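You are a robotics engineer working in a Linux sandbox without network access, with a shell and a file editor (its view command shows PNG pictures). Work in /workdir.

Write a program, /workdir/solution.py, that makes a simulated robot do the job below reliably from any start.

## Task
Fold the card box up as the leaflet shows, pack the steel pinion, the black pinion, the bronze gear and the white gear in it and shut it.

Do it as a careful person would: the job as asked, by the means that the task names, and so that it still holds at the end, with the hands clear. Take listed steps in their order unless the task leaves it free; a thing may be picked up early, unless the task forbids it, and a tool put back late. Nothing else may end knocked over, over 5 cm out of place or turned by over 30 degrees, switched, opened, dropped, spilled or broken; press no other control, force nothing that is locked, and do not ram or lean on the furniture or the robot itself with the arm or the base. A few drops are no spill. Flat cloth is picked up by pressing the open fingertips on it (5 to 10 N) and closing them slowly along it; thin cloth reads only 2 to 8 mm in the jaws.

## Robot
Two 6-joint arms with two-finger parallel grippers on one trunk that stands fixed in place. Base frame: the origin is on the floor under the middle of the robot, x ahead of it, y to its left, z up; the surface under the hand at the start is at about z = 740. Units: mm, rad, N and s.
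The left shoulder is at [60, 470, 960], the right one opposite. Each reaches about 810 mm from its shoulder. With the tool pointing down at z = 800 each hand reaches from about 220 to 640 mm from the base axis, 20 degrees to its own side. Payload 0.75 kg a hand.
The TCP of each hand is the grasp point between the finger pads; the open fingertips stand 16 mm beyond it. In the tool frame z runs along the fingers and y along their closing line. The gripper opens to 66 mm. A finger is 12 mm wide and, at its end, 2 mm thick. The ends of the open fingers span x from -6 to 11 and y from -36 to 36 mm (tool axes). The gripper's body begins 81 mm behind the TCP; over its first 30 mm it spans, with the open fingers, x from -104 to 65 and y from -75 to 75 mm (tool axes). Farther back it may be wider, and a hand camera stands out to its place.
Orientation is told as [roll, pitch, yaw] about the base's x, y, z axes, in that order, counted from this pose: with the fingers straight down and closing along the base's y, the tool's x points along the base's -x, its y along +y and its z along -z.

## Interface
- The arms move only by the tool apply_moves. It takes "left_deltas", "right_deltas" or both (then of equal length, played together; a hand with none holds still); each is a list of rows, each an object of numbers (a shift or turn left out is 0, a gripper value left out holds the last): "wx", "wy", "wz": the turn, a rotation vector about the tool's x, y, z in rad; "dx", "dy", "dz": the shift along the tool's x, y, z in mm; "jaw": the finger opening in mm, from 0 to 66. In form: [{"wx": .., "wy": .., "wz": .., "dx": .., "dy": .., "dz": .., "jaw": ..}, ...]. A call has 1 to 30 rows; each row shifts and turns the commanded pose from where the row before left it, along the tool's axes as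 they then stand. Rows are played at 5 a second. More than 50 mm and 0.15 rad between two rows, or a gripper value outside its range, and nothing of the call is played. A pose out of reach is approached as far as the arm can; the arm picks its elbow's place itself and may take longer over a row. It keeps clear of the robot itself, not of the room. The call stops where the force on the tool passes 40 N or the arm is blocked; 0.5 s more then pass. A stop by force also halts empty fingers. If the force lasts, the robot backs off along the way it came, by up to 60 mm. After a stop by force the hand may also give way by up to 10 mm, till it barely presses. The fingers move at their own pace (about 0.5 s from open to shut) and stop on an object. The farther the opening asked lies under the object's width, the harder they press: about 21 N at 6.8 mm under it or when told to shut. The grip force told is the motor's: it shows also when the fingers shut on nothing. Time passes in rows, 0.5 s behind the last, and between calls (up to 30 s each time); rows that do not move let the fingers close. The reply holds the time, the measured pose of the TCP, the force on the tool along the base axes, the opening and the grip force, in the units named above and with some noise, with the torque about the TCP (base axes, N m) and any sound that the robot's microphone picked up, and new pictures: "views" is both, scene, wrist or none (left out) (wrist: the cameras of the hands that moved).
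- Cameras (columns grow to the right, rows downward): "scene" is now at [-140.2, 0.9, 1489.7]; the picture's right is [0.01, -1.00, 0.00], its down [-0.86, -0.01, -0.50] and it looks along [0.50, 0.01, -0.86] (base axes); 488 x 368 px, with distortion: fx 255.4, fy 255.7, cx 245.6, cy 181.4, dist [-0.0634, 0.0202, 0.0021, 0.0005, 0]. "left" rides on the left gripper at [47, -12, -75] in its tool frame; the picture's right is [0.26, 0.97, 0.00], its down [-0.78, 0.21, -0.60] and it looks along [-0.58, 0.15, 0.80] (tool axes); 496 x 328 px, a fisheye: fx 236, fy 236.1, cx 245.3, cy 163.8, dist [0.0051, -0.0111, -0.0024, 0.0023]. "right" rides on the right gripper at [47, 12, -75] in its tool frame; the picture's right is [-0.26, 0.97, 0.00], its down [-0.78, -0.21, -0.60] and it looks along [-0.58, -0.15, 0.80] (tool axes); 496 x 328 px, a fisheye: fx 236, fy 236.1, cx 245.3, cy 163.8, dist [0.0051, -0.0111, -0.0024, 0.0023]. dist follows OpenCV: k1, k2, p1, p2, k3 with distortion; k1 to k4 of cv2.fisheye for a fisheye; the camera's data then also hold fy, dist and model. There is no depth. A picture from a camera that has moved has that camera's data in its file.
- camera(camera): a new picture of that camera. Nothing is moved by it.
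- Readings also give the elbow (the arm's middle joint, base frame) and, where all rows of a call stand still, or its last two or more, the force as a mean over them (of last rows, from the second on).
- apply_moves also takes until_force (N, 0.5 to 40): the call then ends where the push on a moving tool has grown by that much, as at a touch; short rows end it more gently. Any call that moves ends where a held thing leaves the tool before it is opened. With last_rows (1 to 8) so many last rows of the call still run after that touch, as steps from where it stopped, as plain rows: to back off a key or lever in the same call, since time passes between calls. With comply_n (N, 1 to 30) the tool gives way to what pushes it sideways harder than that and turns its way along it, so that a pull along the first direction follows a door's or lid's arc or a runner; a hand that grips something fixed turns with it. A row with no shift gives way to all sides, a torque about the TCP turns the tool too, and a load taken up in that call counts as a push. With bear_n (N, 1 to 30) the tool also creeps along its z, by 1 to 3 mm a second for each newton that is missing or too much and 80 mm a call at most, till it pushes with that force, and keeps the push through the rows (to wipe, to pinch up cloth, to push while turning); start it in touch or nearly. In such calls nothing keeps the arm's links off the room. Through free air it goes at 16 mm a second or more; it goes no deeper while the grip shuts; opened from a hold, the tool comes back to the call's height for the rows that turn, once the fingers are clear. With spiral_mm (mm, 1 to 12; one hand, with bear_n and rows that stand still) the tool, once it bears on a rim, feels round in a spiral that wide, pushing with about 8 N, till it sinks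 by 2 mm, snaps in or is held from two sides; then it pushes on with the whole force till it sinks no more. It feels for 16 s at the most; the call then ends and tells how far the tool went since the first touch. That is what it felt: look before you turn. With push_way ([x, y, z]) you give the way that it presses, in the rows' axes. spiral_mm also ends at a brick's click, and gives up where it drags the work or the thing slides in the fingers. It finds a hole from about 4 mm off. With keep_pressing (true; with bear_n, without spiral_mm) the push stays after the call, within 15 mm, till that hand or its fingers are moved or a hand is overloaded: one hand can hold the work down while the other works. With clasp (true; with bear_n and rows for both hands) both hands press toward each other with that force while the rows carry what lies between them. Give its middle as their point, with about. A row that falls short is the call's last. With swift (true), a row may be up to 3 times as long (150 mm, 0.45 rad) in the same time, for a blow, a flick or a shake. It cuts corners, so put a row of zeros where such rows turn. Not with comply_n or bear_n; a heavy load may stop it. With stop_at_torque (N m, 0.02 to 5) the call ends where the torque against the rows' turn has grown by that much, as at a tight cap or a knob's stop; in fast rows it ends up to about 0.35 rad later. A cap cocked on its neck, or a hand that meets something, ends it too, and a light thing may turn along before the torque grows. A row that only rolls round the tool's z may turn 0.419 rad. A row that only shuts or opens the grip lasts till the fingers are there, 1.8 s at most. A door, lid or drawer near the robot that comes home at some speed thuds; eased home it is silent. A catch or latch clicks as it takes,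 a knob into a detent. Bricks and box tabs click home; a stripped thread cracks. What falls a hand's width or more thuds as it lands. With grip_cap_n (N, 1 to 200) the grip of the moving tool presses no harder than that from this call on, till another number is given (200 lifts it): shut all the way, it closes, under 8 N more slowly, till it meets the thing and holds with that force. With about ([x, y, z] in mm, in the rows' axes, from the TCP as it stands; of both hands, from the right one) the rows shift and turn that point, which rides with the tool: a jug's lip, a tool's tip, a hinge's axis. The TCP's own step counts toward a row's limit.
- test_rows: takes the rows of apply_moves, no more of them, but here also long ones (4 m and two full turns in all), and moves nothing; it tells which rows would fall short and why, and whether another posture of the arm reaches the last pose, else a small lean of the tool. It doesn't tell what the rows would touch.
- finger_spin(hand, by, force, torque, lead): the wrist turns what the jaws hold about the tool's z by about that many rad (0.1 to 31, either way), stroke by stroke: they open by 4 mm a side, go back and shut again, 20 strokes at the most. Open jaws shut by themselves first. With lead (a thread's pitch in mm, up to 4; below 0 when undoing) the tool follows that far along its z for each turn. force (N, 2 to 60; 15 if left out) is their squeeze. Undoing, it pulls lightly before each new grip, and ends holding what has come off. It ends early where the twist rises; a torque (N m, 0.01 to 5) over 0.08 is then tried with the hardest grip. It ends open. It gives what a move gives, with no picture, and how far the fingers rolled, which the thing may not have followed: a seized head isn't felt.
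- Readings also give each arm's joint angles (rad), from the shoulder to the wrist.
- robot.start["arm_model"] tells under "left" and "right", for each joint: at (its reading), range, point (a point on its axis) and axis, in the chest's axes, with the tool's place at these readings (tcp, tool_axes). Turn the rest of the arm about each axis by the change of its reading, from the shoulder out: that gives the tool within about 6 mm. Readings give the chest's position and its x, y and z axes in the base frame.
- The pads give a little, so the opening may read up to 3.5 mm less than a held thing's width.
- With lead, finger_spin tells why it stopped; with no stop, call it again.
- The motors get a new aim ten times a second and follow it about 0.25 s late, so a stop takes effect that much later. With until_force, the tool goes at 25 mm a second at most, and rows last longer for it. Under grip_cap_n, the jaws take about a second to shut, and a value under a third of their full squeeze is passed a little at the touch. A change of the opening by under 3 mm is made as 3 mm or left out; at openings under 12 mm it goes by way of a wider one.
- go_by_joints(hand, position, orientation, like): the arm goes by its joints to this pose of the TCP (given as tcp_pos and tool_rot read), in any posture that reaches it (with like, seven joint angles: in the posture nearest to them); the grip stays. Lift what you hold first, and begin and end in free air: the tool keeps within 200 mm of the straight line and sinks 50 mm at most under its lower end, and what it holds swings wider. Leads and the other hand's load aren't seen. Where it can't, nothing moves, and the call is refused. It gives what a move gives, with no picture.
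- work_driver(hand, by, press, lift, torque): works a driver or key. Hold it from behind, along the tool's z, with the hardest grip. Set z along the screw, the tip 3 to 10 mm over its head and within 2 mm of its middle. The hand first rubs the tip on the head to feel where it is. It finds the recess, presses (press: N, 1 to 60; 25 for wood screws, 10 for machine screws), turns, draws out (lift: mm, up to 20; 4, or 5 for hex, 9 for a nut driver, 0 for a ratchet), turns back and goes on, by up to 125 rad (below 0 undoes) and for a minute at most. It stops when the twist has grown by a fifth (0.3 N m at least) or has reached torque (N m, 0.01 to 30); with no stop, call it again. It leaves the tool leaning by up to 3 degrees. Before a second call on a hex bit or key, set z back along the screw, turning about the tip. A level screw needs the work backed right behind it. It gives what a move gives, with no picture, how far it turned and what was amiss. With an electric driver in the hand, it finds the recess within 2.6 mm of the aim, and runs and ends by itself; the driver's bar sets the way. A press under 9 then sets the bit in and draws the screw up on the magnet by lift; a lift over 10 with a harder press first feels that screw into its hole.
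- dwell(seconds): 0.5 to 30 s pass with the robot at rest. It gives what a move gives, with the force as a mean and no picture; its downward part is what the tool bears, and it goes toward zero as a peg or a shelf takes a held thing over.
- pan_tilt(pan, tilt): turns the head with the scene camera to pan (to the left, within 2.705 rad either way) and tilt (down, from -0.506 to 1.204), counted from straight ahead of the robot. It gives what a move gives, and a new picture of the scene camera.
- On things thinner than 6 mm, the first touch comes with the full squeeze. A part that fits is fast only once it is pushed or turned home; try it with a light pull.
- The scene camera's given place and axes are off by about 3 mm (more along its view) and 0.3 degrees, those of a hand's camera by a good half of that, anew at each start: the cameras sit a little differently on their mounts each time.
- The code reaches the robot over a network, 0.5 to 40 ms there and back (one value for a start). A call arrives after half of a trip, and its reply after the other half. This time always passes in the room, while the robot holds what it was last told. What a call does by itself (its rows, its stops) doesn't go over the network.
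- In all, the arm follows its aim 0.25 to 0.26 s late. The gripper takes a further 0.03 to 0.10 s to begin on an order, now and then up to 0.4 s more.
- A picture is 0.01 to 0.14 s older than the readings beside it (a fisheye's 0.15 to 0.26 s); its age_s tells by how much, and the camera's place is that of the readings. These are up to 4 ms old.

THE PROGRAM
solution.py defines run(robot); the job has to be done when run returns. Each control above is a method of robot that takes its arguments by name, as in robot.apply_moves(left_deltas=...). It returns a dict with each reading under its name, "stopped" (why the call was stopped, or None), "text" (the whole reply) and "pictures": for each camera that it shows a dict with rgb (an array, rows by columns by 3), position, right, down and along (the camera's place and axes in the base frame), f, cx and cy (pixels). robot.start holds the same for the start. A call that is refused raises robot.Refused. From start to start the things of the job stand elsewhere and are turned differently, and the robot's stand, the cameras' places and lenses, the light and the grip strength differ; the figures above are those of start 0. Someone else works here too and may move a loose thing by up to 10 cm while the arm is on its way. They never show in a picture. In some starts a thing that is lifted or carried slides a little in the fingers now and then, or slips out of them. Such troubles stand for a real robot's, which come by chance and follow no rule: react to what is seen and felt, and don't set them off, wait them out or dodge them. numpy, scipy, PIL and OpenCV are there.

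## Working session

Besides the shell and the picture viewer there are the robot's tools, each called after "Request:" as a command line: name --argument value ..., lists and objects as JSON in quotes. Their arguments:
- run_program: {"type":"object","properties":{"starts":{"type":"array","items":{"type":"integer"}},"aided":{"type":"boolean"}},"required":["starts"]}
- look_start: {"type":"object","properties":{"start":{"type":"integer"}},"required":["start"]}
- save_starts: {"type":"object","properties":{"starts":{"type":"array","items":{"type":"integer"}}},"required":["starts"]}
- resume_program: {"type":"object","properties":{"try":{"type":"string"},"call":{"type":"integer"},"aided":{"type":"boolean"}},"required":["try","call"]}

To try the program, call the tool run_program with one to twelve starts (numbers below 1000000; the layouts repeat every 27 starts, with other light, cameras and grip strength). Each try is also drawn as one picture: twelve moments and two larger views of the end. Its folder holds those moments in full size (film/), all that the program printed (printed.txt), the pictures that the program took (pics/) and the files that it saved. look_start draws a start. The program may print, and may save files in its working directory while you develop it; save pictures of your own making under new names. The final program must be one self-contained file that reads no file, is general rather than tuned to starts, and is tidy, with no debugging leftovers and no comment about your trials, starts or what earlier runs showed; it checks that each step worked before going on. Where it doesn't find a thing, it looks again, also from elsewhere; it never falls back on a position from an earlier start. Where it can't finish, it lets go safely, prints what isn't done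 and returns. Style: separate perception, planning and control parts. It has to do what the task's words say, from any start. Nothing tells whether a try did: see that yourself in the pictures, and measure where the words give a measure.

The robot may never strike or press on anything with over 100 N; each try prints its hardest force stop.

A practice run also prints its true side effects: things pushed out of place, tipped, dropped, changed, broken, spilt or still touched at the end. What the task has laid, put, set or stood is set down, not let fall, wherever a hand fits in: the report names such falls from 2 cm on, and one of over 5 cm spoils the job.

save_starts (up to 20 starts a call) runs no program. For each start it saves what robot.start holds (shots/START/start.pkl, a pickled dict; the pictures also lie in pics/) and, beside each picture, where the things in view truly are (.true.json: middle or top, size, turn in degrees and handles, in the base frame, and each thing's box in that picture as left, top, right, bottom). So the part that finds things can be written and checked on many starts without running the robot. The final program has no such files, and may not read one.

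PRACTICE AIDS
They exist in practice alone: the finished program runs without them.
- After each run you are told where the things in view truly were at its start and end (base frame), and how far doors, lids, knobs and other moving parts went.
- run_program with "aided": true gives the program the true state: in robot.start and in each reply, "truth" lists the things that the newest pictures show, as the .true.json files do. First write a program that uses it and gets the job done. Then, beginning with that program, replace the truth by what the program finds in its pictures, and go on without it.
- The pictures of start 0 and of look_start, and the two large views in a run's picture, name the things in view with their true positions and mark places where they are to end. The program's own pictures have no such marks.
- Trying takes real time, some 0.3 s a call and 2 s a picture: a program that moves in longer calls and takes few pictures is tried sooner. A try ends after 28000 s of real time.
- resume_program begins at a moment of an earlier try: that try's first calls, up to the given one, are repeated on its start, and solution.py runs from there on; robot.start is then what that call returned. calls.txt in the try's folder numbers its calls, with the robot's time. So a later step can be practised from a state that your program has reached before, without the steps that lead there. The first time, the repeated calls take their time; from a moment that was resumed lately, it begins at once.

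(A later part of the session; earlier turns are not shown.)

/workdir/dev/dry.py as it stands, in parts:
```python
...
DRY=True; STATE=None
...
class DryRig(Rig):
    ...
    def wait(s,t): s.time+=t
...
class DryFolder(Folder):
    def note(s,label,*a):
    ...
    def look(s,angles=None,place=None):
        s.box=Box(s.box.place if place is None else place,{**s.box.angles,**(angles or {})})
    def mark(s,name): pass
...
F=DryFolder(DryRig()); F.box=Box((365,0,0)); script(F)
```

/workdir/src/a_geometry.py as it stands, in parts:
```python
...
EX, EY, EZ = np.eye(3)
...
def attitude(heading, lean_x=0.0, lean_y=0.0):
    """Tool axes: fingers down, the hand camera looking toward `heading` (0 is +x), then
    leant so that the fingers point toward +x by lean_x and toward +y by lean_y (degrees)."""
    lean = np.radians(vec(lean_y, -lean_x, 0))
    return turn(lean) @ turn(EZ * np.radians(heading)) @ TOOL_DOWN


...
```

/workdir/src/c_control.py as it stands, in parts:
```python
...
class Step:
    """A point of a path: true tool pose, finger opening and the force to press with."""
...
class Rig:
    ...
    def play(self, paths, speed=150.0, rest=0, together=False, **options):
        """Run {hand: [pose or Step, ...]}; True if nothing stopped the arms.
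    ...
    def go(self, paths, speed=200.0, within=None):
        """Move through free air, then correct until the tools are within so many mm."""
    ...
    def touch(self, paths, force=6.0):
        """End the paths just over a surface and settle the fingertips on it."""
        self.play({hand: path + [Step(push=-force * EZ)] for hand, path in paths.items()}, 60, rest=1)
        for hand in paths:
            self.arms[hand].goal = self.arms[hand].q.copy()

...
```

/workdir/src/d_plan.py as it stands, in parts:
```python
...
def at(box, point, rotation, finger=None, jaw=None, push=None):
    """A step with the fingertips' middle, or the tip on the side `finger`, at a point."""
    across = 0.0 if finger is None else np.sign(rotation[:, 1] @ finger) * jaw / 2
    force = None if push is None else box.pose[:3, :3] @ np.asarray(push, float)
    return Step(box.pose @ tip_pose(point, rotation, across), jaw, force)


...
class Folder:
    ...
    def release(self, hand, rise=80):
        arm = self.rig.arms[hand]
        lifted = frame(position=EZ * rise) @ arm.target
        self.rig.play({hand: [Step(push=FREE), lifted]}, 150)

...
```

```bash
cd /workdir && cat dev/dbg.py && cat dev/p1.py && cat dev/e5.py && cat build.py && cat dev/dry.py
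```

```text
# ---- dev helpers
import pickle, json, os, time
np.set_printoptions(precision=1, suppress=True, linewidth=200)
TRUE_NAMES={'front':'front wall','rim':'wall top','inner':'inner wall','back':'back wall','lid':'lid','flap':'lid flap','far side':'right side','near side':'left side','far wing':'right lid wing','near wing':'left lid wing','far back ear':'right back ear','near back ear':'left back ear','far front ear':'right front ear','near front ear':'left front ear'}
SHORT={'front':'Fr','rim':'Rim','inner':'In','back':'Bk','lid':'Lid','flap':'Fl','far side':'fS','near side':'nS','far wing':'fW','near wing':'nW','far back ear':'fB','near back ear':'nB','far front ear':'fF','near front ear':'nF'}
STRICT=True
class Spy:
    """counts calls and keeps the truth"""
    def __init__(s, robot, n=0):
        s.r=robot; s.n=n; s.start=robot.start; s.Refused=robot.Refused; s.truth={}; s.fresh=set(); s.note(robot.start)
    def note(s, r):
        if 'truth' in r:
            s.fresh=set()
            for t in r['truth']: s.truth[t['name']]=t; s.fresh.add(t['name'])
    def __getattr__(s, name):
        f=getattr(s.r,name)
        def g(**k):
            r=f(**k); s.n+=1; s.note(r)
            if name!='camera':
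                extra=[l for l in r['text'].split('\n') if not l.startswith(('t:','left_','right_','chest','head','left joints','right joints','truth'))]
                extra=[l for l in extra if not l.startswith('stops so far')]
                if extra: print('   [call %d]'%s.n, ' | '.join(extra)[:300])
                if STRICT and 'out of reach' in r['text']: raise SystemError('out of reach')
            return r
        return g
    def angles(s):
        return {k:s.truth['card box '+v]['now'] for k,v in TRUE_NAMES.items() if 'card box '+v in s.truth}
    def place(s):
        t=s.truth['card box']; c=np.array(t['centre'][:2]); yaw=np.radians(t['yaw'])
        A=[(0,0)];B=[c]
        for n,p in (('front wall',(0,-81.5)),('back wall',(0,81.5)),('left side',(-81.5,0)),('right side',(81.5,0))):
            if 'card box '+n in s.fresh: A.append(p); B.append(s.truth['card box '+n]['pivot'][:2])
        if len(A)>2:
            A=np.array(A,float);B=np.array(B,float);a,b=A-A.mean(0),B-B.mean(0); yaw=np.arctan2((a[:,0]*b[:,1]-a[:,1]*b[:,0]).sum(),(a*b).sum())
            c=B.mean(0)-turn(EZ*yaw)[:2,:2]@A.mean(0)
        return vec(*c,yaw)
    def line(s):
        if 'card box' not in s.truth: return ''
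        t=s.truth['card box']; p=s.place()
        return 'box(%.0f,%.0f,%.0f|%.1f t%s) '%(p[0],p[1],t['centre'][2],np.degrees(p[2]),t.get('tilt'))+' '.join('%s%s=%.0f'%('' if 'card box '+TRUE_NAMES[k] in s.fresh else '~',SHORT[k],v) for k,v in s.angles().items() if abs(v)>=1)
def save_state(rig, name, **more):
    pickle.dump(dict(n=rig.robot.n, arms={h:dict(a.__dict__) for h,a in rig.arms.items()}, truth=rig.robot.truth, **more), open('state_%s.pkl'%name,'wb'))
    print('== state',name,'at call',rig.robot.n)
def load_state(robot):
    import base64
    st=pickle.loads(base64.b64decode(STATE))
    spy=Spy(robot,st['n']); spy.truth={**st['truth'],**spy.truth}; rig=Rig(spy)
    for h,a in rig.arms.items(): a.__dict__.update(st['arms'][h])
    return rig,st
def tell(rig, label, box=None, hands=HANDS, across=0):
    o=''
    for h in hands:
        a=rig.arms[h]; inv=np.linalg.inv(box.pose) if box is not None else np.eye(4)
        t=apply(inv@a.pose,(TIP_X,across,TIP)); g=apply(inv@a.target,(TIP_X,across,TIP))
        o+=' %s tip%s err%s F%s j%.0f'%(h[0].upper(),t,t-g,a.force.round(),a.opening)
    print('#%d'%rig.robot.n,label,o,rig.robot.line())

def cal0(rig):
    rig.arms['right'].zero=vec(2.76,-0.28,0.45,-7.08,-2.3,-8.82)/100; rig.arms['left'].zero=vec(-0.03,1.44,-2.6,-3.41,4.43,2.43)/100
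def tbox(rig): return Box(rig.robot.place(), rig.robot.angles())

def hand_cloud(jaw):
    P=[]
    def box(x0,x1,y0,y1,z0,z1,s=8):
        g=[np.linspace(a,b,max(2,int(abs(b-a)/s)+1)) for a,b in((x0,x1),(y0,y1),(z0,z1))]
        G=np.stack(np.meshgrid(*g,indexing='ij'),-1); m=np.zeros(G.shape[:3],bool); m[[0,-1]]=1; m[:,[0,-1]]=1; m[:,:,[0,-1]]=1; P.append(G[m])
    for z in np.linspace(16,-75,24):
        x0=np.interp(-z,[-16,52],[0,-30]); x1=np.interp(-z,[-16,52],[9,28]); yi=np.interp(-z,[-16,55],[0,5]); yo=np.interp(-z,[-16,30,55],[2,21,25])
        for s in (1,-1): box(x0,x1,s*(jaw/2+yi),s*(jaw/2+yo),z,z,6)
    box(-30,20,-76,76,-75,-125); box(-104,-45,-25,25,-88,-132); box(38,62,-25,25,-71,-92); box(-35,35,-35,35,-125,-230); box(-70,-30,-20,20,-110,-140)
    return np.vstack(P)
def hand_gap(A,ja,Bp,jb):
    from scipy.spatial import cKDTree
    return cKDTree(apply(A,hand_cloud(ja))).query(apply(Bp,hand_cloud(jb)))[0].min()
DRY=False
class TrueFolder(Folder):
    def note(s,label,hand=None,finger=None):
        o=''
        if hand:
            a=s.rig.arms[hand]; e=s.box.pose[:3,:3].T@(apply(a.pose,EZ*TIP)-apply(a.target,EZ*TIP)); o='%s%s e%s F%s j%.0f'%(hand[0].upper(),s.tip(hand,finger).round(),e.round(),a.force.round(),a.opening)
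        print('#%d'%s.rig.robot.n,label,o.replace('. ',' ').replace('.]',']'),s.rig.robot.line())
    def look(s,angles=None,place=None):
        s.rig.picture('scene'); s.box=tbox(s.rig)
    def mark(s,name): save_state(s.rig,name)
def run(robot):
    if STATE: rig,st=load_state(robot)
    else: rig=Rig(Spy(robot)); cal0(rig)
    F=TrueFolder(rig); F.box=tbox(rig)
    try: script(F)
    finally:
        for n in ('scene','left','right'): rig.picture(n)
        F.note('end'); F.mark('end')
def sides(F):
    rig=F.rig
    for name,x,y,r,hl in (('near',408,45,attitude(105,8,15),33),('far',354,-80,attitude(78,-12,21),28)):
        h=leaning('left',hl); s=SIDES[name]
        for attempt in range(3):
            F.drag(vec(x,y,0),{'left':(0,200),'right':(0,-60)}); F.look(); F.note('drag')
            rig.go({'right':[at(F.box,(s*60,-130,100),attitude(0,0,10)),at(F.box,(s*60,-130,100),r)]})
            F.hold('left',0,16,h,7)
            try: F.fold_side(name,r); ok=True
            except Failure as e: print('FAIL',e); F.release('right',70); ok=False
            F.release('left',70); rig.go({'left':[at(F.box,(0,200,100),h)],'right':[at(F.box,(0,-130,100),attitude(0,0,10))]}); F.look({name+' side':87,name+' front ear':-15,name+' back ear':-15}); F.mark(name)
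            if ok: break
        if not DRY: assert F.box.angles[name+' side']>70
def ears(F):
    rig=F.rig
    for e in (-1,1):
        W,H=('right','left') if e<0 else ('left','right'); h=attitude(-90*e,0,26*e)
        F.drag(vec(375,45*e,0),{'left':(0,200),'right':(0,-135)}); F.look(); F.note('drag')
        rig.go({W:[at(F.box,(-20,150*e,100),attitude(0,0,-5*e))],H:[at(F.box,(0,-100*e,100),h)]})
        F.hold(H,0,-40*e,h,26)
        for name in SIDES:
            if name=='far': rig.go({W:[at(F.box,(40,130*e,100),attitude(0,0,0))]})
            F.fold_ear(name,e); F.look({'%s %s ear'%(name,'front' if e<0 else 'back'):88})
        F.release(H,80)
        rig.go({W:[at(F.box,(0,170*e,100),attitude(0,0,-10*e))],H:[at(F.box,(0,-170*e,100),attitude(0,0,10*e))]}); F.look()
    F.mark('ears')
def front(F):
    rig=F.rig; h=attitude(90,0,-26)
    rig.go({'right':[at(F.box,(0,-170,100),attitude(0,0,10))],'left':[at(F.box,(0,100,100),h)]})
    F.hold('left',0,20,h,7)
    F.raise_front(); F.look(); F.mark('front')
    F.roll_front(); F.look(); F.mark('rolled')
def script(F):
    sides(F); ears(F); front(F)
def script(F):
    rig=F.rig
    box=F.box
    def fingers(front, bend, radius, lean, force, drag=0, back=0.0):
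        wall = box.folded({"front": front, "rim": min(90,bend *0.58), "inner": bend-min(90,bend *0.58)}).panel_frames()["inner"]
        point = apply(wall, (0, -141.4 - radius, -back))
        return at(box, point, attitude(0, -5, lean), EY, OPEN, force * wall[:3, 2] - drag*wall[:3,1])
    r=28
    rig.go({"right": [fingers(45, 15, 90, 22, 0, 0,15), fingers(45, 15, r, 22, 0, 0,15)], 'left':[Step(push=-27*EZ)]})
    for poses in (((52, 23, r, 22, 0), (70, 28, r, 22, 3), (88, 32, r, 24, 5), (92, 48, r, 26, 8), (92, 62, r, 26, 8),
                   (88, 76, r, 26, 8), (84, 90, r, 24, 8), (83, 104, r, 22, 8), (85, 118, r, 20, 9,2), (88, 132, r, 16, 9,4)),
                  ((90, 142, r+4, 16, 8,5), (90, 144, 38, 16, 6,5),(90, 144, 49, 10, 5,5))):
        rig.play({"right": [fingers(*pose) for pose in poses]}, 50, rest=1)
        F.note("rolled", "right", EY)
    F.mark('low')
    rig.arms['right'].resync()
    y,z=F.tip('right',EY)[1:]
    for dy,f,up in ((4,12,2),(8,20,4),(12,26,4),(17,28,4),(22,28,4),(24,28,0)):
        rig.play({'right':[at(box,(0,y-dy,z),attitude(0,-5,max(-3,8-dy)),EY,OPEN,-f*EY+up*EZ)],'left':[Step(push=box.pose[:3,:3]@(min(f-8,15)*EY-27*EZ))]},50,rest=1); F.note('push',"right", EY)
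    F.mark('pushed')
    rig.play({"right": [fingers(90,180,44,-3,0),fingers(90,160,44,5,0),fingers(90,140,44,16,0)],'left':[Step(push=-20*EZ)]}, 30, rest=1); F.note('back','right',EY)
    rig.play({"right": [at(box,(0,-30,70),attitude(0,-5,20),EY,OPEN),at(box,(0,-50,120),attitude(0,-5,20),EY,OPEN)]})
    F.look(); F.mark('rolled')
#!/usr/bin/env python3
# build.py [exp.py [state.pkl]] : concatenates src (+ dev helpers and an experiment) into solution.py
import sys,glob,base64,pickle
s=''.join(open(f).read() for f in sorted(glob.glob('/workdir/src/*.py')))
if len(sys.argv)>1:
    s+='\n\n'+open('/workdir/dev/dbg.py').read()
    if len(sys.argv)>2:
        b=open(sys.argv[2],'rb').read(); s+='\nSTATE=%r\n'%base64.b64encode(b); print('resume at call',pickle.loads(b)['n'])
    else: s+='\nSTATE=None\n'
    s+=open(sys.argv[1]).read()
compile(s,'solution.py','exec'); open('/workdir/solution.py','w').write(s)
# offline kinematic dry run: python3 dev/dry.py dev/eX.py  (experiment defines script(F))
import sys,glob,pickle
exec(''.join(open(f).read() for f in sorted(glob.glob('/workdir/src/*.py')))); exec(open('/workdir/dev/dbg.py').read())
from scipy.spatial import cKDTree
DRY=True; STATE=None
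def arm_cloud(h,q,jaw):
    T=forward(h,q); C=hand_cloud(round(jaw/4)*4); P=apply(T,C); w=T[:3,3]-200*T[:3,2]
    r=turn(EZ*-side_of(h)*q[0])@turn(EY*q[1]); e=shoulder(h)+r@vec(59.5,0,300)
    u=unit(e-w); a=unit(np.cross(u,EZ)); b=np.cross(u,a)
    F=np.array([w+u*s+32*(a*np.cos(t)+b*np.sin(t)) for s in np.arange(0,300,15) for t in np.arange(8)*np.pi/4])
    return np.vstack([P,F]),np.r_[C[:,2],np.full(len(F),-300)]
import functools; hand_cloud=functools.lru_cache(None)(hand_cloud)
def panel_gap(box,P):
    out={}; Fr=box.panel_frames()
    for n,(_,_,_,o) in PANELS.items():
        L=apply(np.linalg.inv(box.pose@Fr[n]),P); o=np.array(o); lo,hi=np.r_[o.min(0),0],np.r_[o.max(0),CARD]
        out[n]=np.linalg.norm(np.maximum(0,np.maximum(lo-L,L-hi)),axis=1)
    return out
class DryRig(Rig):
    def __init__(s):
        super().__init__(type('R',(),dict(start=pickle.load(open('/workdir/shots/0/start.pkl','rb')),n=0))()); s.log=[]; s.time=0
        for a in s.arms.values():
            def aim_for(q,push,a=a,f=a.aim_for):
                r=f(q,push); a.q=q.copy(); a.opening=a.jaw; a.trace=getattr(a,'trace',[])+[(q.copy(),a.jaw)]; return r
            a.aim_for=aim_for
    def _send(s,rows,options):
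        n=max(len(getattr(s.arms[h],'trace',[])) for h in rows); s.time+=len(next(iter(rows.values())))/5+0.6
        for k in range(n): s.log.append({h:(a.trace[k] if h in rows else (a.q,a.jaw)) for h,a in s.arms.items()})
        for a in s.arms.values(): a.trace=[]
        s.reply=dict(stopped=None,text=''); return True
    def wait(s,t): s.time+=t
    def picture(s,n): return None
class DryFolder(Folder):
    def note(s,label,*a):
        rig=s.rig; hh=pl=tb=999; reach=0; near={}; q4=[9,0]; roll=0
        for row in rig.log:
            C={h:arm_cloud(h,*row[h]) for h in HANDS}
            hh=min(hh,cKDTree(C['left'][0]).query(C['right'][0],distance_upper_bound=100)[0].min())
            for h,(P,z) in C.items():
                pl=min(pl,np.maximum(P[:,0]-165,P[:,2]-845).min()); tb=min(tb,P[z<-30,2].min()-740); q=row[h][0]
                T=forward(h,q); reach=max(reach,np.linalg.norm(T[:3,3]-200*T[:3,2]-shoulder(h))); q4=[min(q4[0],q[4]),max(q4[1],q[4])]; roll=max(roll,abs(q[3]),abs(q[5]))
                for n,d in panel_gap(s.box,P).items():
                    for part,m in (('tip',z>-20),('body',z<=-20)):
                        if d[m].min()<(6 if part=='tip' else 12): k=h[0]+part+':'+SHORT.get(n,n); near[k]=min(near.get(k,99),d[m].min())
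        if rig.log: print('%-10s t%3.0f hands %3.0f plate %3.0f table %3.0f reach %3.0f q4 %.1f-%.1f roll %.1f'%(label,rig.time,min(hh,100),pl,tb,reach,*q4,roll),' '.join('%s=%.0f'%kv for kv in near.items()))
        rig.log=[]
    def look(s,angles=None,place=None):
        s.box=Box(s.box.place if place is None else place,{**s.box.angles,**(angles or {})})
    def mark(s,name): pass
exec(open(sys.argv[1]).read())
F=DryFolder(DryRig()); F.box=Box((365,0,0)); script(F)
```

```bash
cd /workdir && ls runs/046_start0 runs/046_start0/pics | head -60; cat runs/046_start0/printed.txt | tail -30; ls tmp | head -100
```

```text
runs/046_start0:
calls.txt
film
film.png
pics
printed.txt
solution.py
state_end.pkl
state_low.pkl
state_pushed.pkl
state_rolled.pkl

runs/046_start0/pics:
217_scene.json
217_scene.png
230_scene.json
230_scene.png
231_scene.json
231_scene.png
232_left.json
232_left.png
233_right.json
233_right.png
#178 rolled R[  0 -57  36] e[ 0 -3 -3] F[-8 -6  5] j66 box(371,23,741|0.5 t0) Fr=88 Rim=81 In=64 fS=88 nS=88 fB=87 nB=86 fF=89 nF=89
#179 rolled R[  1 -48  13] e[ 1 -3 -3] F[-10 -10   6] j66 box(371,23,741|0.7 t0) Fr=88 Rim=88 In=64 fS=89 nS=89 fB=87 nB=86 fF=90 nF=90
== state low at call 179
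#180 push R[  4 -59  14] e[ 4 -8  1] F[-11  -7   1] j66 box(371,23,741|0.7 t0) Fr=89 Rim=88 In=76 fS=89 nS=89 fB=87 nB=86 fF=90 nF=90
#181 push R[  5 -65  15] e[ 4 -9  3] F[-11  -1   0] j66 box(371,23,741|0.5 t0) Fr=89 Rim=76 In=95 fS=89 nS=89 fB=87 nB=86 fF=90 nF=90
#182 push R[  6 -72  15] e[  6 -13   3] F[-12   0   2] j66 box(371,24,741|0.5 t0) Fr=90 Rim=71 In=109 fS=89 nS=89 fB=87 nB=86 fF=90 nF=90
#183 push R[  5 -74  15] e[ 4 -9  2] F[11 32 -7] j66 box(370,22,741|0.0 t0) Fr=90 Rim=71 In=109 fS=89 nS=89 fB=87 nB=86 fF=90 nF=90
#184 push R[  3 -77  15] e[ 3 -8  2] F[11 34 -7] j66 box(370,19,741|-1.1 t0) Fr=90 Rim=71 In=109 fS=89 nS=89 fB=87 nB=86 fF=90 nF=90
#185 push R[  3 -79  15] e[ 2 -8  2] F[ 0 24 -6] j66 box(370,17,741|-1.2 t0) Fr=90 Rim=71 In=109 fS=89 nS=89 fB=87 nB=86 fF=90 nF=90
== state pushed at call 185
#186 back R[  2 -43  25] e[1 2 2] F[10 10 -4] j66 box(370,16,741|-1.1 t0) Fr=90 Rim=71 In=108 fS=89 nS=89 fB=87 nB=86 fF=90 nF=90
== state rolled at call 188
#191 end  box(370,16,741|-1.1 t0) Fr=90 Rim=71 In=108 fS=89 nS=89 fB=87 nB=86 fF=90 nF=90
== state end at call 191
a.png
all0.png
all1.png
b.png
d1.py
d2.py
d3.py
d4.py
fit1.pkl
fit1.py
fit2.py
fk.py
fr.py
fr2.py
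fr3.py
geo.py
half.json
hand.py
poses.npy
rect.png
top.py
truth27.pkl
```

View /workdir/start0/pics/000_scene.png

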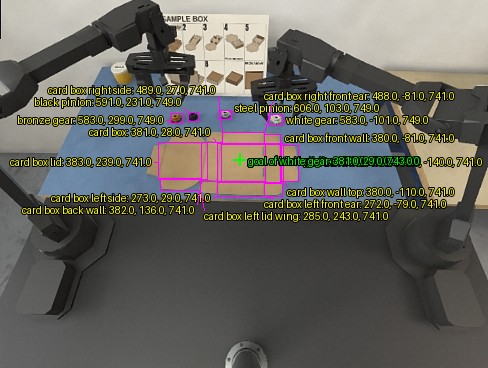

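```bash
cd /workdir && cat mont.py tools_up.py; cat dev/design.py; cat runs/046_start0/calls.txt | tail -20; python3 mont.py tmp/a.png 2 2 0 runs/046_start0/pics/231_scene.png runs/046_start0/pics/232_left.png runs/046_start0/pics/233_right.png
```

```text
import sys, cv2, numpy as np, os
# usage: mont.py out cols scale rot180(0/1) files...
out=sys.argv[1]; cols=int(sys.argv[2]); s=float(sys.argv[3]); rot=int(sys.argv[4])
ims=[]
for f in sys.argv[5:]:
    im=cv2.imread(f)
    if rot and ('left' in os.path.basename(f) or 'right' in os.path.basename(f)): im=im[::-1,::-1]
    im=cv2.resize(im,None,fx=s,fy=s,interpolation=cv2.INTER_CUBIC if s>1 else cv2.INTER_AREA)
    cv2.putText(im,os.path.basename(f)[:-4],(3,14),0,0.5,(0,255,255),1)
    ims.append(im)
H=max(i.shape[0] for i in ims); W=max(i.shape[1] for i in ims)
ims=[cv2.copyMakeBorder(i,0,H-i.shape[0],0,W-i.shape[1],0) for i in ims]
while len(ims)%cols: ims.append(ims[0]*0)
cv2.imwrite(out,np.vstack([np.hstack(ims[r*cols:r*cols+cols]) for r in range(len(ims)//cols)]))
import sys, cv2
# usage: up.py in out scale [x0 y0 x1 y1]
im=cv2.imread(sys.argv[1]); s=float(sys.argv[3])
if len(sys.argv)>4:
    x0,y0,x1,y1=map(int,sys.argv[4:8]); im=im[y0:y1,x0:x1]
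cv2.imwrite(sys.argv[2],cv2.resize(im,None,fx=s,fy=s,interpolation=cv2.INTER_CUBIC))
import sys,glob,pickle,functools
exec(''.join(open(f).read() for f in sorted(glob.glob('/workdir/src/*.py')))); exec(open('/workdir/dev/dbg.py').read())
from scipy.spatial import cKDTree
hand_cloud=functools.lru_cache(None)(hand_cloud)
@functools.lru_cache(None)
def tree(j): return cKDTree(hand_cloud(j))
def gap(A,ja,B,jb): return min(80,tree(ja).query(apply(np.linalg.inv(A)@B,hand_cloud(jb)[::2]),distance_upper_bound=80)[0].min())
def stats(h,T,j):
    q=inverse(h,T); C=hand_cloud(j); P=apply(T,C)
    return dict(plate=np.maximum(P[:,0]-165,P[:,2]-845).min(),table=P[C[:,2]<-30,2].min()-740,reach=np.linalg.norm(T[:3,3]-200*T[:3,2]-shoulder(h)),q4=q[4],roll=max(abs(q[3]),abs(q[5])))
def boxgap(box,T,j,skip=(),zmax=-20):
    C=hand_cloud(j); P=apply(T,C[C[:,2]<=zmax]); Fr=box.panel_frames(); m=99
    for n,(_,_,_,o) in PANELS.items():
        if n in skip: continue
        L=apply(np.linalg.inv(box.pose@Fr[n]),P); o=np.array(o); lo,hi=np.r_[o.min(0),0],np.r_[o.max(0),CARD]
        m=min(m,np.linalg.norm(np.maximum(0,np.maximum(lo-L,L-hi)),axis=1).min())
    return m
def summary(moments):
    """moments: list of {hand:(T,jaw)}"""
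    S=[stats(h,*m[h]) for m in moments for h in m if h in HANDS]
    o=dict(gap=min([gap(*m['left'],*m['right']) for m in moments if 'left' in m and 'right' in m]+[80]),plate=min(s['plate'] for s in S),table=min(s['table'] for s in S),reach=max(s['reach'] for s in S),q4=min(s['q4'] for s in S),q4max=max(s['q4'] for s in S),roll=max(s['roll'] for s in S))
    o['box']=min([boxgap(m['box'],*m[h]) for m in moments if 'box' in m for h in m if h in HANDS]+[40])
    o['score']=min((o['gap']-10)/20,(o['plate']-5)/15,(o['table']-15)/15,(590-o['reach'])/25,(o['q4']-0.25)/0.25,(2.1-o['q4max'])/0.15,(3.0-o['roll'])/0.3,(o['box']-3)/8)
    return o
def show(o): return ' '.join('%s %.2f'%kv if abs(kv[1])<4 else '%s %.0f'%kv for kv in o.items())
def search(f,lo,hi,n=500,step=None,seed=0):
    rng=np.random.default_rng(seed); lo,hi=np.array(lo,float),np.array(hi,float); best=None
    for i in range(n):
        x=lo+(hi-lo)*rng.random(len(lo)) if i<n//3 else np.clip(best[0]+(hi-lo)*rng.normal(size=len(lo))*rng.choice([0.03,0.1,0.2])*(rng.random(len(lo))<0.5),lo,hi)
        o=summary(f(*x))
        if best is None or o['score']>best[1]['score']: best=(x,o)
    return best[0].round(),show(best[1])
172 321.7 s apply_moves
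173 324.0 s apply_moves
174 329.6 s dwell
175 331.3 s apply_moves
176 331.3 s camera
177 332.9 s apply_moves
178 337.2 s apply_moves
179 339.0 s apply_moves
180 340.3 s apply_moves
181 341.4 s apply_moves
182 342.6 s apply_moves
183 343.5 s apply_moves
184 344.4 s apply_moves
185 345.4 s apply_moves
186 351.4 s apply_moves
187 352.7 s apply_moves
188 352.7 s camera
189 352.7 s camera
190 352.8 s camera
191 352.8 s camera
```

View /workdir/tmp/a.png

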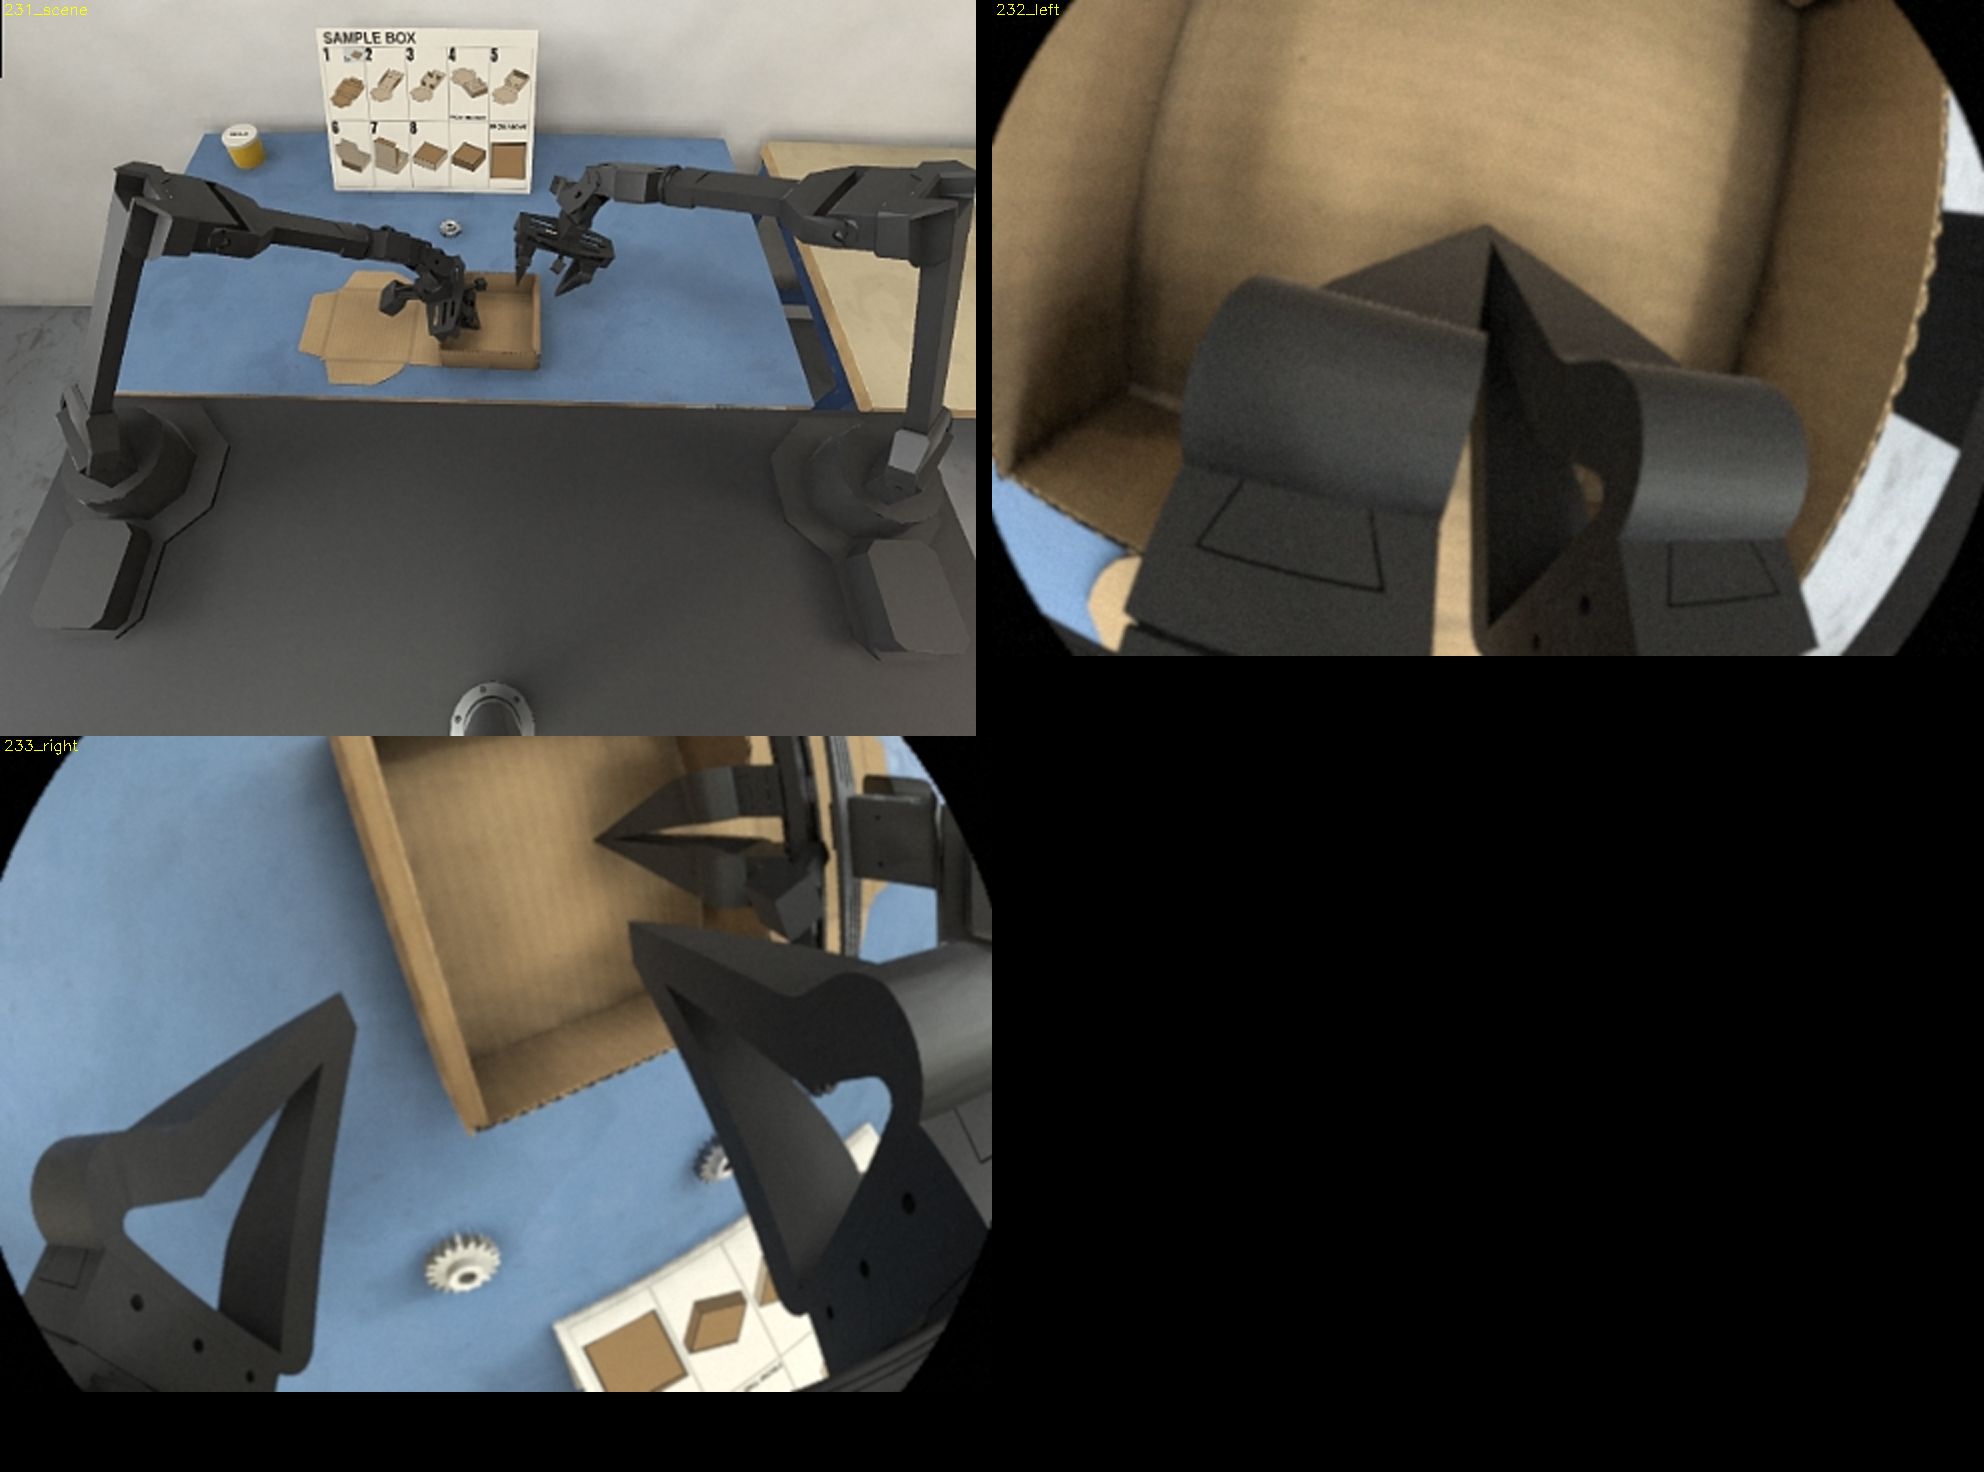

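```bash
cd /workdir
cat > dev/e8.py <<'E'
def script(F):
    rig=F.rig; box=F.box
    r=attitude(-90,-5,12)
    rig.go({'right':[at(box,(0,-90,110),attitude(0,-5,15)),at(box,(0,-78,100),r,jaw=20),at(box,(0,-78,66),r)]},within=2); F.note('over','right')
    rig.touch({'right':[at(box,(0,-78,60),r)]},6); F.note('touch','right')
    for f in (12,18,24,30):
        rig.play({'right':[Step(push=-f*EZ)]},40,rest=2); F.look(); F.note('press %d'%f,'right')
    F.release('right',50); rig.wait(5); F.look(); F.note('released')
    F.release('left',90); rig.wait(5); F.look(); F.note('free'); F.mark('seated')
    if not DRY:
        print(rig.robot.truth['card box inner wall']); print(rig.robot.truth['card box wall top']); print(rig.robot.truth['card box'])
E
python3 dev/dry.py dev/e8.py; ./build.py dev/e8.py runs/046_start0/state_rolled.pkl
```

```text
over       t  4 hands 100 plate 130 table 104 reach 523 q4 0.9-1.6 roll 2.3 
touch      t  6 hands 100 plate 132 table  98 reach 498 q4 0.9-1.6 roll 2.2 
press 12   t  7 hands 100 plate 132 table  98 reach 498 q4 0.9-1.6 roll 2.2 
press 18   t  8 hands 100 plate 132 table  98 reach 498 q4 0.9-1.6 roll 2.2 
press 24   t 10 hands 100 plate 132 table  98 reach 498 q4 0.9-1.6 roll 2.2 
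press 30   t 11 hands 100 plate 132 table  98 reach 498 q4 0.9-1.6 roll 2.2 
released   t 18 hands 100 plate 132 table  98 reach 498 q4 0.9-1.6 roll 2.3 
free       t 24 hands 100 plate 132 table 148 reach 555 q4 1.0-1.9 roll 2.3 
resume at call 188
```

Request:
resume_program --try "046_start0" --call 188 --aided true

```text
start 0: the program ran to its end; ended at 378 s after 20 calls; force stops 0; side effects: none; picture: runs/047_start0/film.png
truly, at the start (base frame, mm): card box middle [381.0, 28.0, 741.0], turned 0.0 degrees; steel pinion middle [606.0, 103.0, 749.0], turned -39.0 degrees; card box inside top [381.0, 29.0, 743.0], turned 0.0 degrees; black pinion middle [591.0, 231.0, 749.0], turned 88.0 degrees; bronze gear middle [583.0, 299.0, 749.0], turned -73.0 degrees; white gear middle [583.0, -101.0, 749.0], turned 9.0 degrees; card box front wall middle [380.0, -81.0, 741.0], turned to -0.0 degrees (shut 90.0, open 0.0); card box wall top middle [380.0, -110.0, 741.0], turned to -0.0 degrees (shut 90.0, open 0.0); card box inner wall middle [380.0, -140.0, 741.0], turned to -0.0 degrees (shut 90.0, open 0.0); card box left front ear middle [272.0, -79.0, 741.0], turned to -0.0 degrees (shut 90.0, open 0.0); card box left side middle [273.0, 29.0, 741.0], turned to -0.0 degrees (shut 90.0, open 0.0); card box right front ear middle [488.0, -81.0, 741.0], turned to -0.0 degrees (shut 90.0, open 0.0); card box lid middle [383.0, 239.0, 741.0], turned to 0.0 degrees (shut 90.0, open 0.0); card box back wall middle [382.0, 136.0, 741.0], turned to -0.0 degrees (shut 90.0, open 0.0); card box right side middle [489.0, 27.0, 741.0], turned to -0.0 degrees (shut 90.0, open 0.0); card box left lid wing middle [285.0, 243.0, 741.0], turned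 to 0.0 degrees (shut 90.0, open 0.0)
truly, at the end (base frame, mm): card box middle [370.0, 15.0, 741.0], turned -1.0 degrees; steel pinion middle [606.0, 103.0, 749.0], turned -39.0 degrees; card box inside top [370.0, 17.0, 743.0], turned -1.0 degrees; black pinion middle [591.0, 231.0, 749.0], turned 88.0 degrees; bronze gear middle [583.0, 299.0, 749.0], turned -73.0 degrees; white gear middle [583.0, -101.0, 749.0], turned 9.0 degrees; card box wall top middle [369.0, -63.0, 795.0], turned to 80.4 degrees (shut 90.0, open 0.0); card box inner wall middle [369.0, -59.0, 769.0], turned to 98.7 degrees (shut 90.0, open 0.0); card box front wall middle [369.0, -67.0, 768.0], turned to 89.5 degrees (shut 90.0, open 0.0); card box left back ear middle [319.0, 97.0, 769.0], turned to 85.9 degrees (shut 90.0, open 0.0); card box right back ear middle [425.0, 94.0, 769.0], turned to 87.0 degrees (shut 90.0, open 0.0); card box left side middle [288.0, 17.0, 768.0], turned to 88.8 degrees (shut 90.0, open 0.0); card box right side middle [452.0, 14.0, 768.0], turned to 88.7 degrees (shut 90.0, open 0.0); card box back wall middle [372.0, 124.0, 742.0], turned to 0.0 degrees (shut 90.0, open 0.0); card box lid middle [374.0, 226.0, 742.0], turned to -0.0 degrees (shut 90.0, open 0.0); card box left lid wing middle [277.0, 232.0, 742.0], turned to 0.2 degrees (shut 90.0, open 0.0)
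truly, parts that move: card box front wall turns from 90 (shut) to 0 (open) degrees: -0 at the start, -0 to 89.9 on the way, 89.5 at the end; card box wall top turns from 90 (shut) to 0 (open) degrees: -0 at the start, -0 to 87.8 on the way, 80.4 at the end; card box inner wall turns from 90 (shut) to 0 (open) degrees: -0 at the start, -0 to 109.3 on the way, 98.7 at the end; card box left front ear turns from 90 (shut) to 0 (open) degrees: -0 at the start, -0 to 89.6 on the way, 89.6 at the end; card box left side turns from 90 (shut) to 0 (open) degrees: -0 at the start, -0 to 89.1 on the way, 88.8 at the end; card box right front ear turns from 90 (shut) to 0 (open) degrees: -0 at the start, -0 to 89.6 on the way, 89.6 at the end; card box lid turns from 90 (shut) to 0 (open) degrees: 0 at the start, -0.1 to 0 on the way, -0 at the end; card box back wall turns from 90 (shut) to 0 (open) degrees: -0 at the start, -0 to 0.1 on the way, 0 at the end
#190 over R[ -0 -79  65] e[-0 -1 -1] F[-0  0  3] j20 box(370,16,741|-1.1 t0) Fr=90 Rim=71 In=108 fS=89 nS=89 fB=87 nB=86 fF=90 nF=90
#191 touch R[ -0 -79  59] e[0 0 0] F[-2 -3  8] j20 box(370,16,741|-1.1 t0) Fr=90 Rim=78 In=101 fS=89 nS=89 fB=87 nB=86 fF=90 nF=90
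#193 press 12 R[ -0 -79  59] e[ 0  0 -0] F[ 0  0 13] j20 box(370,16,741|-1.1 t0) Fr=90 Rim=80 In=100 fS=89 nS=89 fB=87 nB=86 fF=90 nF=90
#195 press 18 R[ -0 -79  59] e[ 0  0 -0] F[-0 -1 18] j20 box(370,16,741|-1.1 t0) Fr=90 Rim=80 In=99 fS=89 nS=89 fB=87 nB=86 fF=90 nF=90
#197 press 24 R[ -0 -79  59] e[ 0 -0 -0] F[ 3  4 23] j20 box(370,16,741|-1.1 t0) Fr=90 Rim=80 In=99 fS=89 nS=89 fB=87 nB=86 fF=90 nF=90
   [call 198] heard: click, click
#199 press 30 R[ -0 -79  59] e[ 0 -0 -0] F[-0  0 25] j20 box(370,16,741|-1.1 t0) Fr=90 Rim=80 In=99 fS=89 nS=89 fB=87 nB=86 fF=90 nF=90
#202 released  box(370,16,741|-1.2 t0) Fr=90 Rim=80 In=99 fS=89 nS=89 fB=87 nB=86 fF=90 nF=90
#205 free  box(370,15,741|-1.1 t0) Fr=90 Rim=80 In=99 fS=89 nS=89 fB=87 nB=86 fF=90 nF=90
== state seated at call 205
{'name': 'card box inner wall', 'centre': [369.0, -59.0, 769.0], 'handles': [[369.0, -59.0, 751.0]], 'moves': 'turns', 'axis': [-1.0, 0.02, 0.0], 'pivot': [369.0, -60.0, 796.0], 'now': 98.7, 'shut_open': [90.0, 0.0]}
{'name': 'card box wall top', 'centre': [369.0, -63.0, 795.0], 'moves': 'turns', 'axis': [-1.0, 0.02, 0.0], 'pivot': [369.0, -67.0, 795.0], 'now': 80.4, 'shut_open': [90.0, 0.0]}
{'name': 'card box', 'centre': [370.0, 15.0, 741.0], 'size': [163.0, 163.0, 3.0], 'yaw': -1.0, 'tilt': 0, 'foot_top_z': [740.0, 743.0]}
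#208 end  box(370,15,741|-1.1 t0) Fr=90 Rim=80 In=99 fS=89 nS=89 fB=87 nB=86 ~fF=90 ~nF=90
== state end at call 208
```

```bash
cd /workdir && cat > dev/e8.py <<'E'
def script(F):
    rig=F.rig; box=F.box
    r=attitude(-90,-5,-8)
    rig.go({'right':[at(box,(0,-90,110),attitude(0,-5,5)),at(box,(0,-78,100),r,jaw=20),at(box,(0,-78,66),r)]},within=2); F.note('over','right')
    rig.touch({'right':[at(box,(0,-78,60),r)]},6); F.note('touch','right')
    for f in (12,18,24,30):
        rig.play({'right':[Step(push=-f*EZ)]},40,rest=2); F.look(); F.note('press %d'%f,'right')
    F.release('right',50); rig.wait(5); F.look(); F.note('released')
    F.release('left',90); rig.wait(5); F.look(); F.note('free'); F.mark('seated')
E
python3 dev/dry.py dev/e8.py; ./build.py dev/e8.py runs/046_start0/state_rolled.pkl
```

```text
over       t  4 hands 100 plate 128 table 108 reach 537 q4 1.2-1.6 roll 2.5 
touch      t  5 hands 100 plate 132 table 102 reach 531 q4 1.3-1.6 roll 2.5 
press 12   t  7 hands 100 plate 132 table 102 reach 531 q4 1.3-1.6 roll 2.5 
press 18   t  8 hands 100 plate 132 table 102 reach 531 q4 1.3-1.6 roll 2.5 
press 24   t 10 hands 100 plate 132 table 102 reach 531 q4 1.3-1.6 roll 2.5 
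press 30   t 11 hands 100 plate 132 table 102 reach 531 q4 1.3-1.6 roll 2.5 
released   t 18 hands 100 plate 132 table 102 reach 538 q4 1.3-1.6 roll 2.5 
free       t 24 hands 100 plate 132 table 152 reach 555 q4 1.4-1.9 roll 2.5 
resume at call 188
```

Request:
resume_program --try "046_start0" --call 188 --aided true

```text
start 0: the program ran to its end; ended at 379 s after 21 calls; force stops 0; side effects: none; picture: runs/048_start0/film.png
truly, at the start (base frame, mm): card box middle [381.0, 28.0, 741.0], turned 0.0 degrees; steel pinion middle [606.0, 103.0, 749.0], turned -39.0 degrees; card box inside top [381.0, 29.0, 743.0], turned 0.0 degrees; black pinion middle [591.0, 231.0, 749.0], turned 88.0 degrees; bronze gear middle [583.0, 299.0, 749.0], turned -73.0 degrees; white gear middle [583.0, -101.0, 749.0], turned 9.0 degrees; card box front wall middle [380.0, -81.0, 741.0], turned to -0.0 degrees (shut 90.0, open 0.0); card box wall top middle [380.0, -110.0, 741.0], turned to -0.0 degrees (shut 90.0, open 0.0); card box inner wall middle [380.0, -140.0, 741.0], turned to -0.0 degrees (shut 90.0, open 0.0); card box left front ear middle [272.0, -79.0, 741.0], turned to -0.0 degrees (shut 90.0, open 0.0); card box left side middle [273.0, 29.0, 741.0], turned to -0.0 degrees (shut 90.0, open 0.0); card box right front ear middle [488.0, -81.0, 741.0], turned to -0.0 degrees (shut 90.0, open 0.0); card box lid middle [383.0, 239.0, 741.0], turned to 0.0 degrees (shut 90.0, open 0.0); card box back wall middle [382.0, 136.0, 741.0], turned to -0.0 degrees (shut 90.0, open 0.0); card box right side middle [489.0, 27.0, 741.0], turned to -0.0 degrees (shut 90.0, open 0.0); card box left lid wing middle [285.0, 243.0, 741.0], turned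 to 0.0 degrees (shut 90.0, open 0.0)
truly, at the end (base frame, mm): card box middle [370.0, 15.0, 741.0], turned -1.0 degrees; steel pinion middle [606.0, 103.0, 749.0], turned -39.0 degrees; card box inside top [370.0, 17.0, 743.0], turned -1.0 degrees; black pinion middle [591.0, 231.0, 749.0], turned 88.0 degrees; bronze gear middle [583.0, 299.0, 749.0], turned -73.0 degrees; white gear middle [583.0, -101.0, 749.0], turned 9.0 degrees; card box wall top middle [369.0, -63.0, 795.0], turned to 83.1 degrees (shut 90.0, open 0.0); card box inner wall middle [369.0, -60.0, 769.0], turned to 96.1 degrees (shut 90.0, open 0.0); card box front wall middle [369.0, -67.0, 768.0], turned to 89.5 degrees (shut 90.0, open 0.0); card box left back ear middle [319.0, 96.0, 769.0], turned to 85.9 degrees (shut 90.0, open 0.0); card box left side middle [288.0, 17.0, 768.0], turned to 88.9 degrees (shut 90.0, open 0.0); card box right side middle [452.0, 13.0, 768.0], turned to 88.8 degrees (shut 90.0, open 0.0); card box back wall middle [373.0, 123.0, 741.0], turned to 0.0 degrees (shut 90.0, open 0.0); card box lid middle [375.0, 226.0, 741.0], turned to -0.0 degrees (shut 90.0, open 0.0); card box left lid wing middle [277.0, 231.0, 742.0], turned to 0.2 degrees (shut 90.0, open 0.0); card box right lid wing middle [472.0, 228.0, 742.0], turned to 0.2 degrees (shut 90.0, open 0.0)
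truly, parts that move: card box front wall turns from 90 (shut) to 0 (open) degrees: -0 at the start, -0 to 89.8 on the way, 89.5 at the end; card box wall top turns from 90 (shut) to 0 (open) degrees: -0 at the start, -0 to 83.1 on the way, 83.1 at the end; card box inner wall turns from 90 (shut) to 0 (open) degrees: -0 at the start, -0 to 107.6 on the way, 96.1 at the end; card box left front ear turns from 90 (shut) to 0 (open) degrees: -0 at the start, -0 to 89.6 on the way, 89.6 at the end; card box left side turns from 90 (shut) to 0 (open) degrees: -0 at the start, -0 to 89 on the way, 88.9 at the end; card box right front ear turns from 90 (shut) to 0 (open) degrees: -0 at the start, -0 to 89.6 on the way, 89.6 at the end; card box lid turns from 90 (shut) to 0 (open) degrees: 0 at the start, -0.1 to 0 on the way, -0 at the end; card box back wall turns from 90 (shut) to 0 (open) degrees: -0 at the start, -0 to 0.1 on the way, 0 at the end
#191 over R[ -0 -79  67] e[-0 -1  1] F[11 13 -4] j20 box(370,16,741|-1.1 t0) Fr=90 Rim=71 In=108 fS=89 nS=89 fB=87 nB=86 fF=90 nF=90
#192 touch R[ -1 -79  61] e[0 0 0] F[-2 -2  7] j20 box(370,16,741|-1.1 t0) Fr=90 Rim=75 In=104 fS=88 nS=89 fB=87 nB=86 fF=90 nF=90
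   [call 193] heard: click, click
#194 press 12 R[ -1 -79  60] e[ 0 -0 -1] F[ 6  7 15] j20 box(370,16,741|-1.1 t0) Fr=90 Rim=81 In=98 fS=89 nS=89 fB=87 nB=86 fF=90 nF=90
#196 press 18 R[ -1 -79  60] e[ 0 -0 -1] F[ 5  6 17] j20 box(370,16,741|-1.1 t0) Fr=90 Rim=81 In=98 fS=89 nS=89 fB=87 nB=86 fF=90 nF=90
#198 press 24 R[ -1 -79  60] e[ 0 -0 -1] F[-3 -5 18] j20 box(370,16,741|-1.1 t0) Fr=90 Rim=82 In=98 fS=89 nS=89 fB=87 nB=86 fF=90 nF=90
#200 press 30 R[ -1 -79  60] e[ 0 -0 -1] F[-0 -0 21] j20 box(370,16,741|-1.2 t0) Fr=90 Rim=83 In=96 fS=89 nS=89 fB=87 nB=86 fF=90 nF=90
#203 released  box(370,16,741|-1.2 t0) Fr=90 Rim=83 In=96 fS=89 nS=89 fB=87 nB=86 fF=90 nF=90
#206 free  box(370,15,741|-1.2 t0) Fr=90 Rim=83 In=96 fS=89 nS=89 fB=87 nB=86 fF=90 nF=90
== state seated at call 206
#209 end  box(370,15,741|-1.2 t0) Fr=90 Rim=83 In=96 fS=89 nS=89 ~fB=87 nB=86 ~fF=90 ~nF=90
== state end at call 209
```

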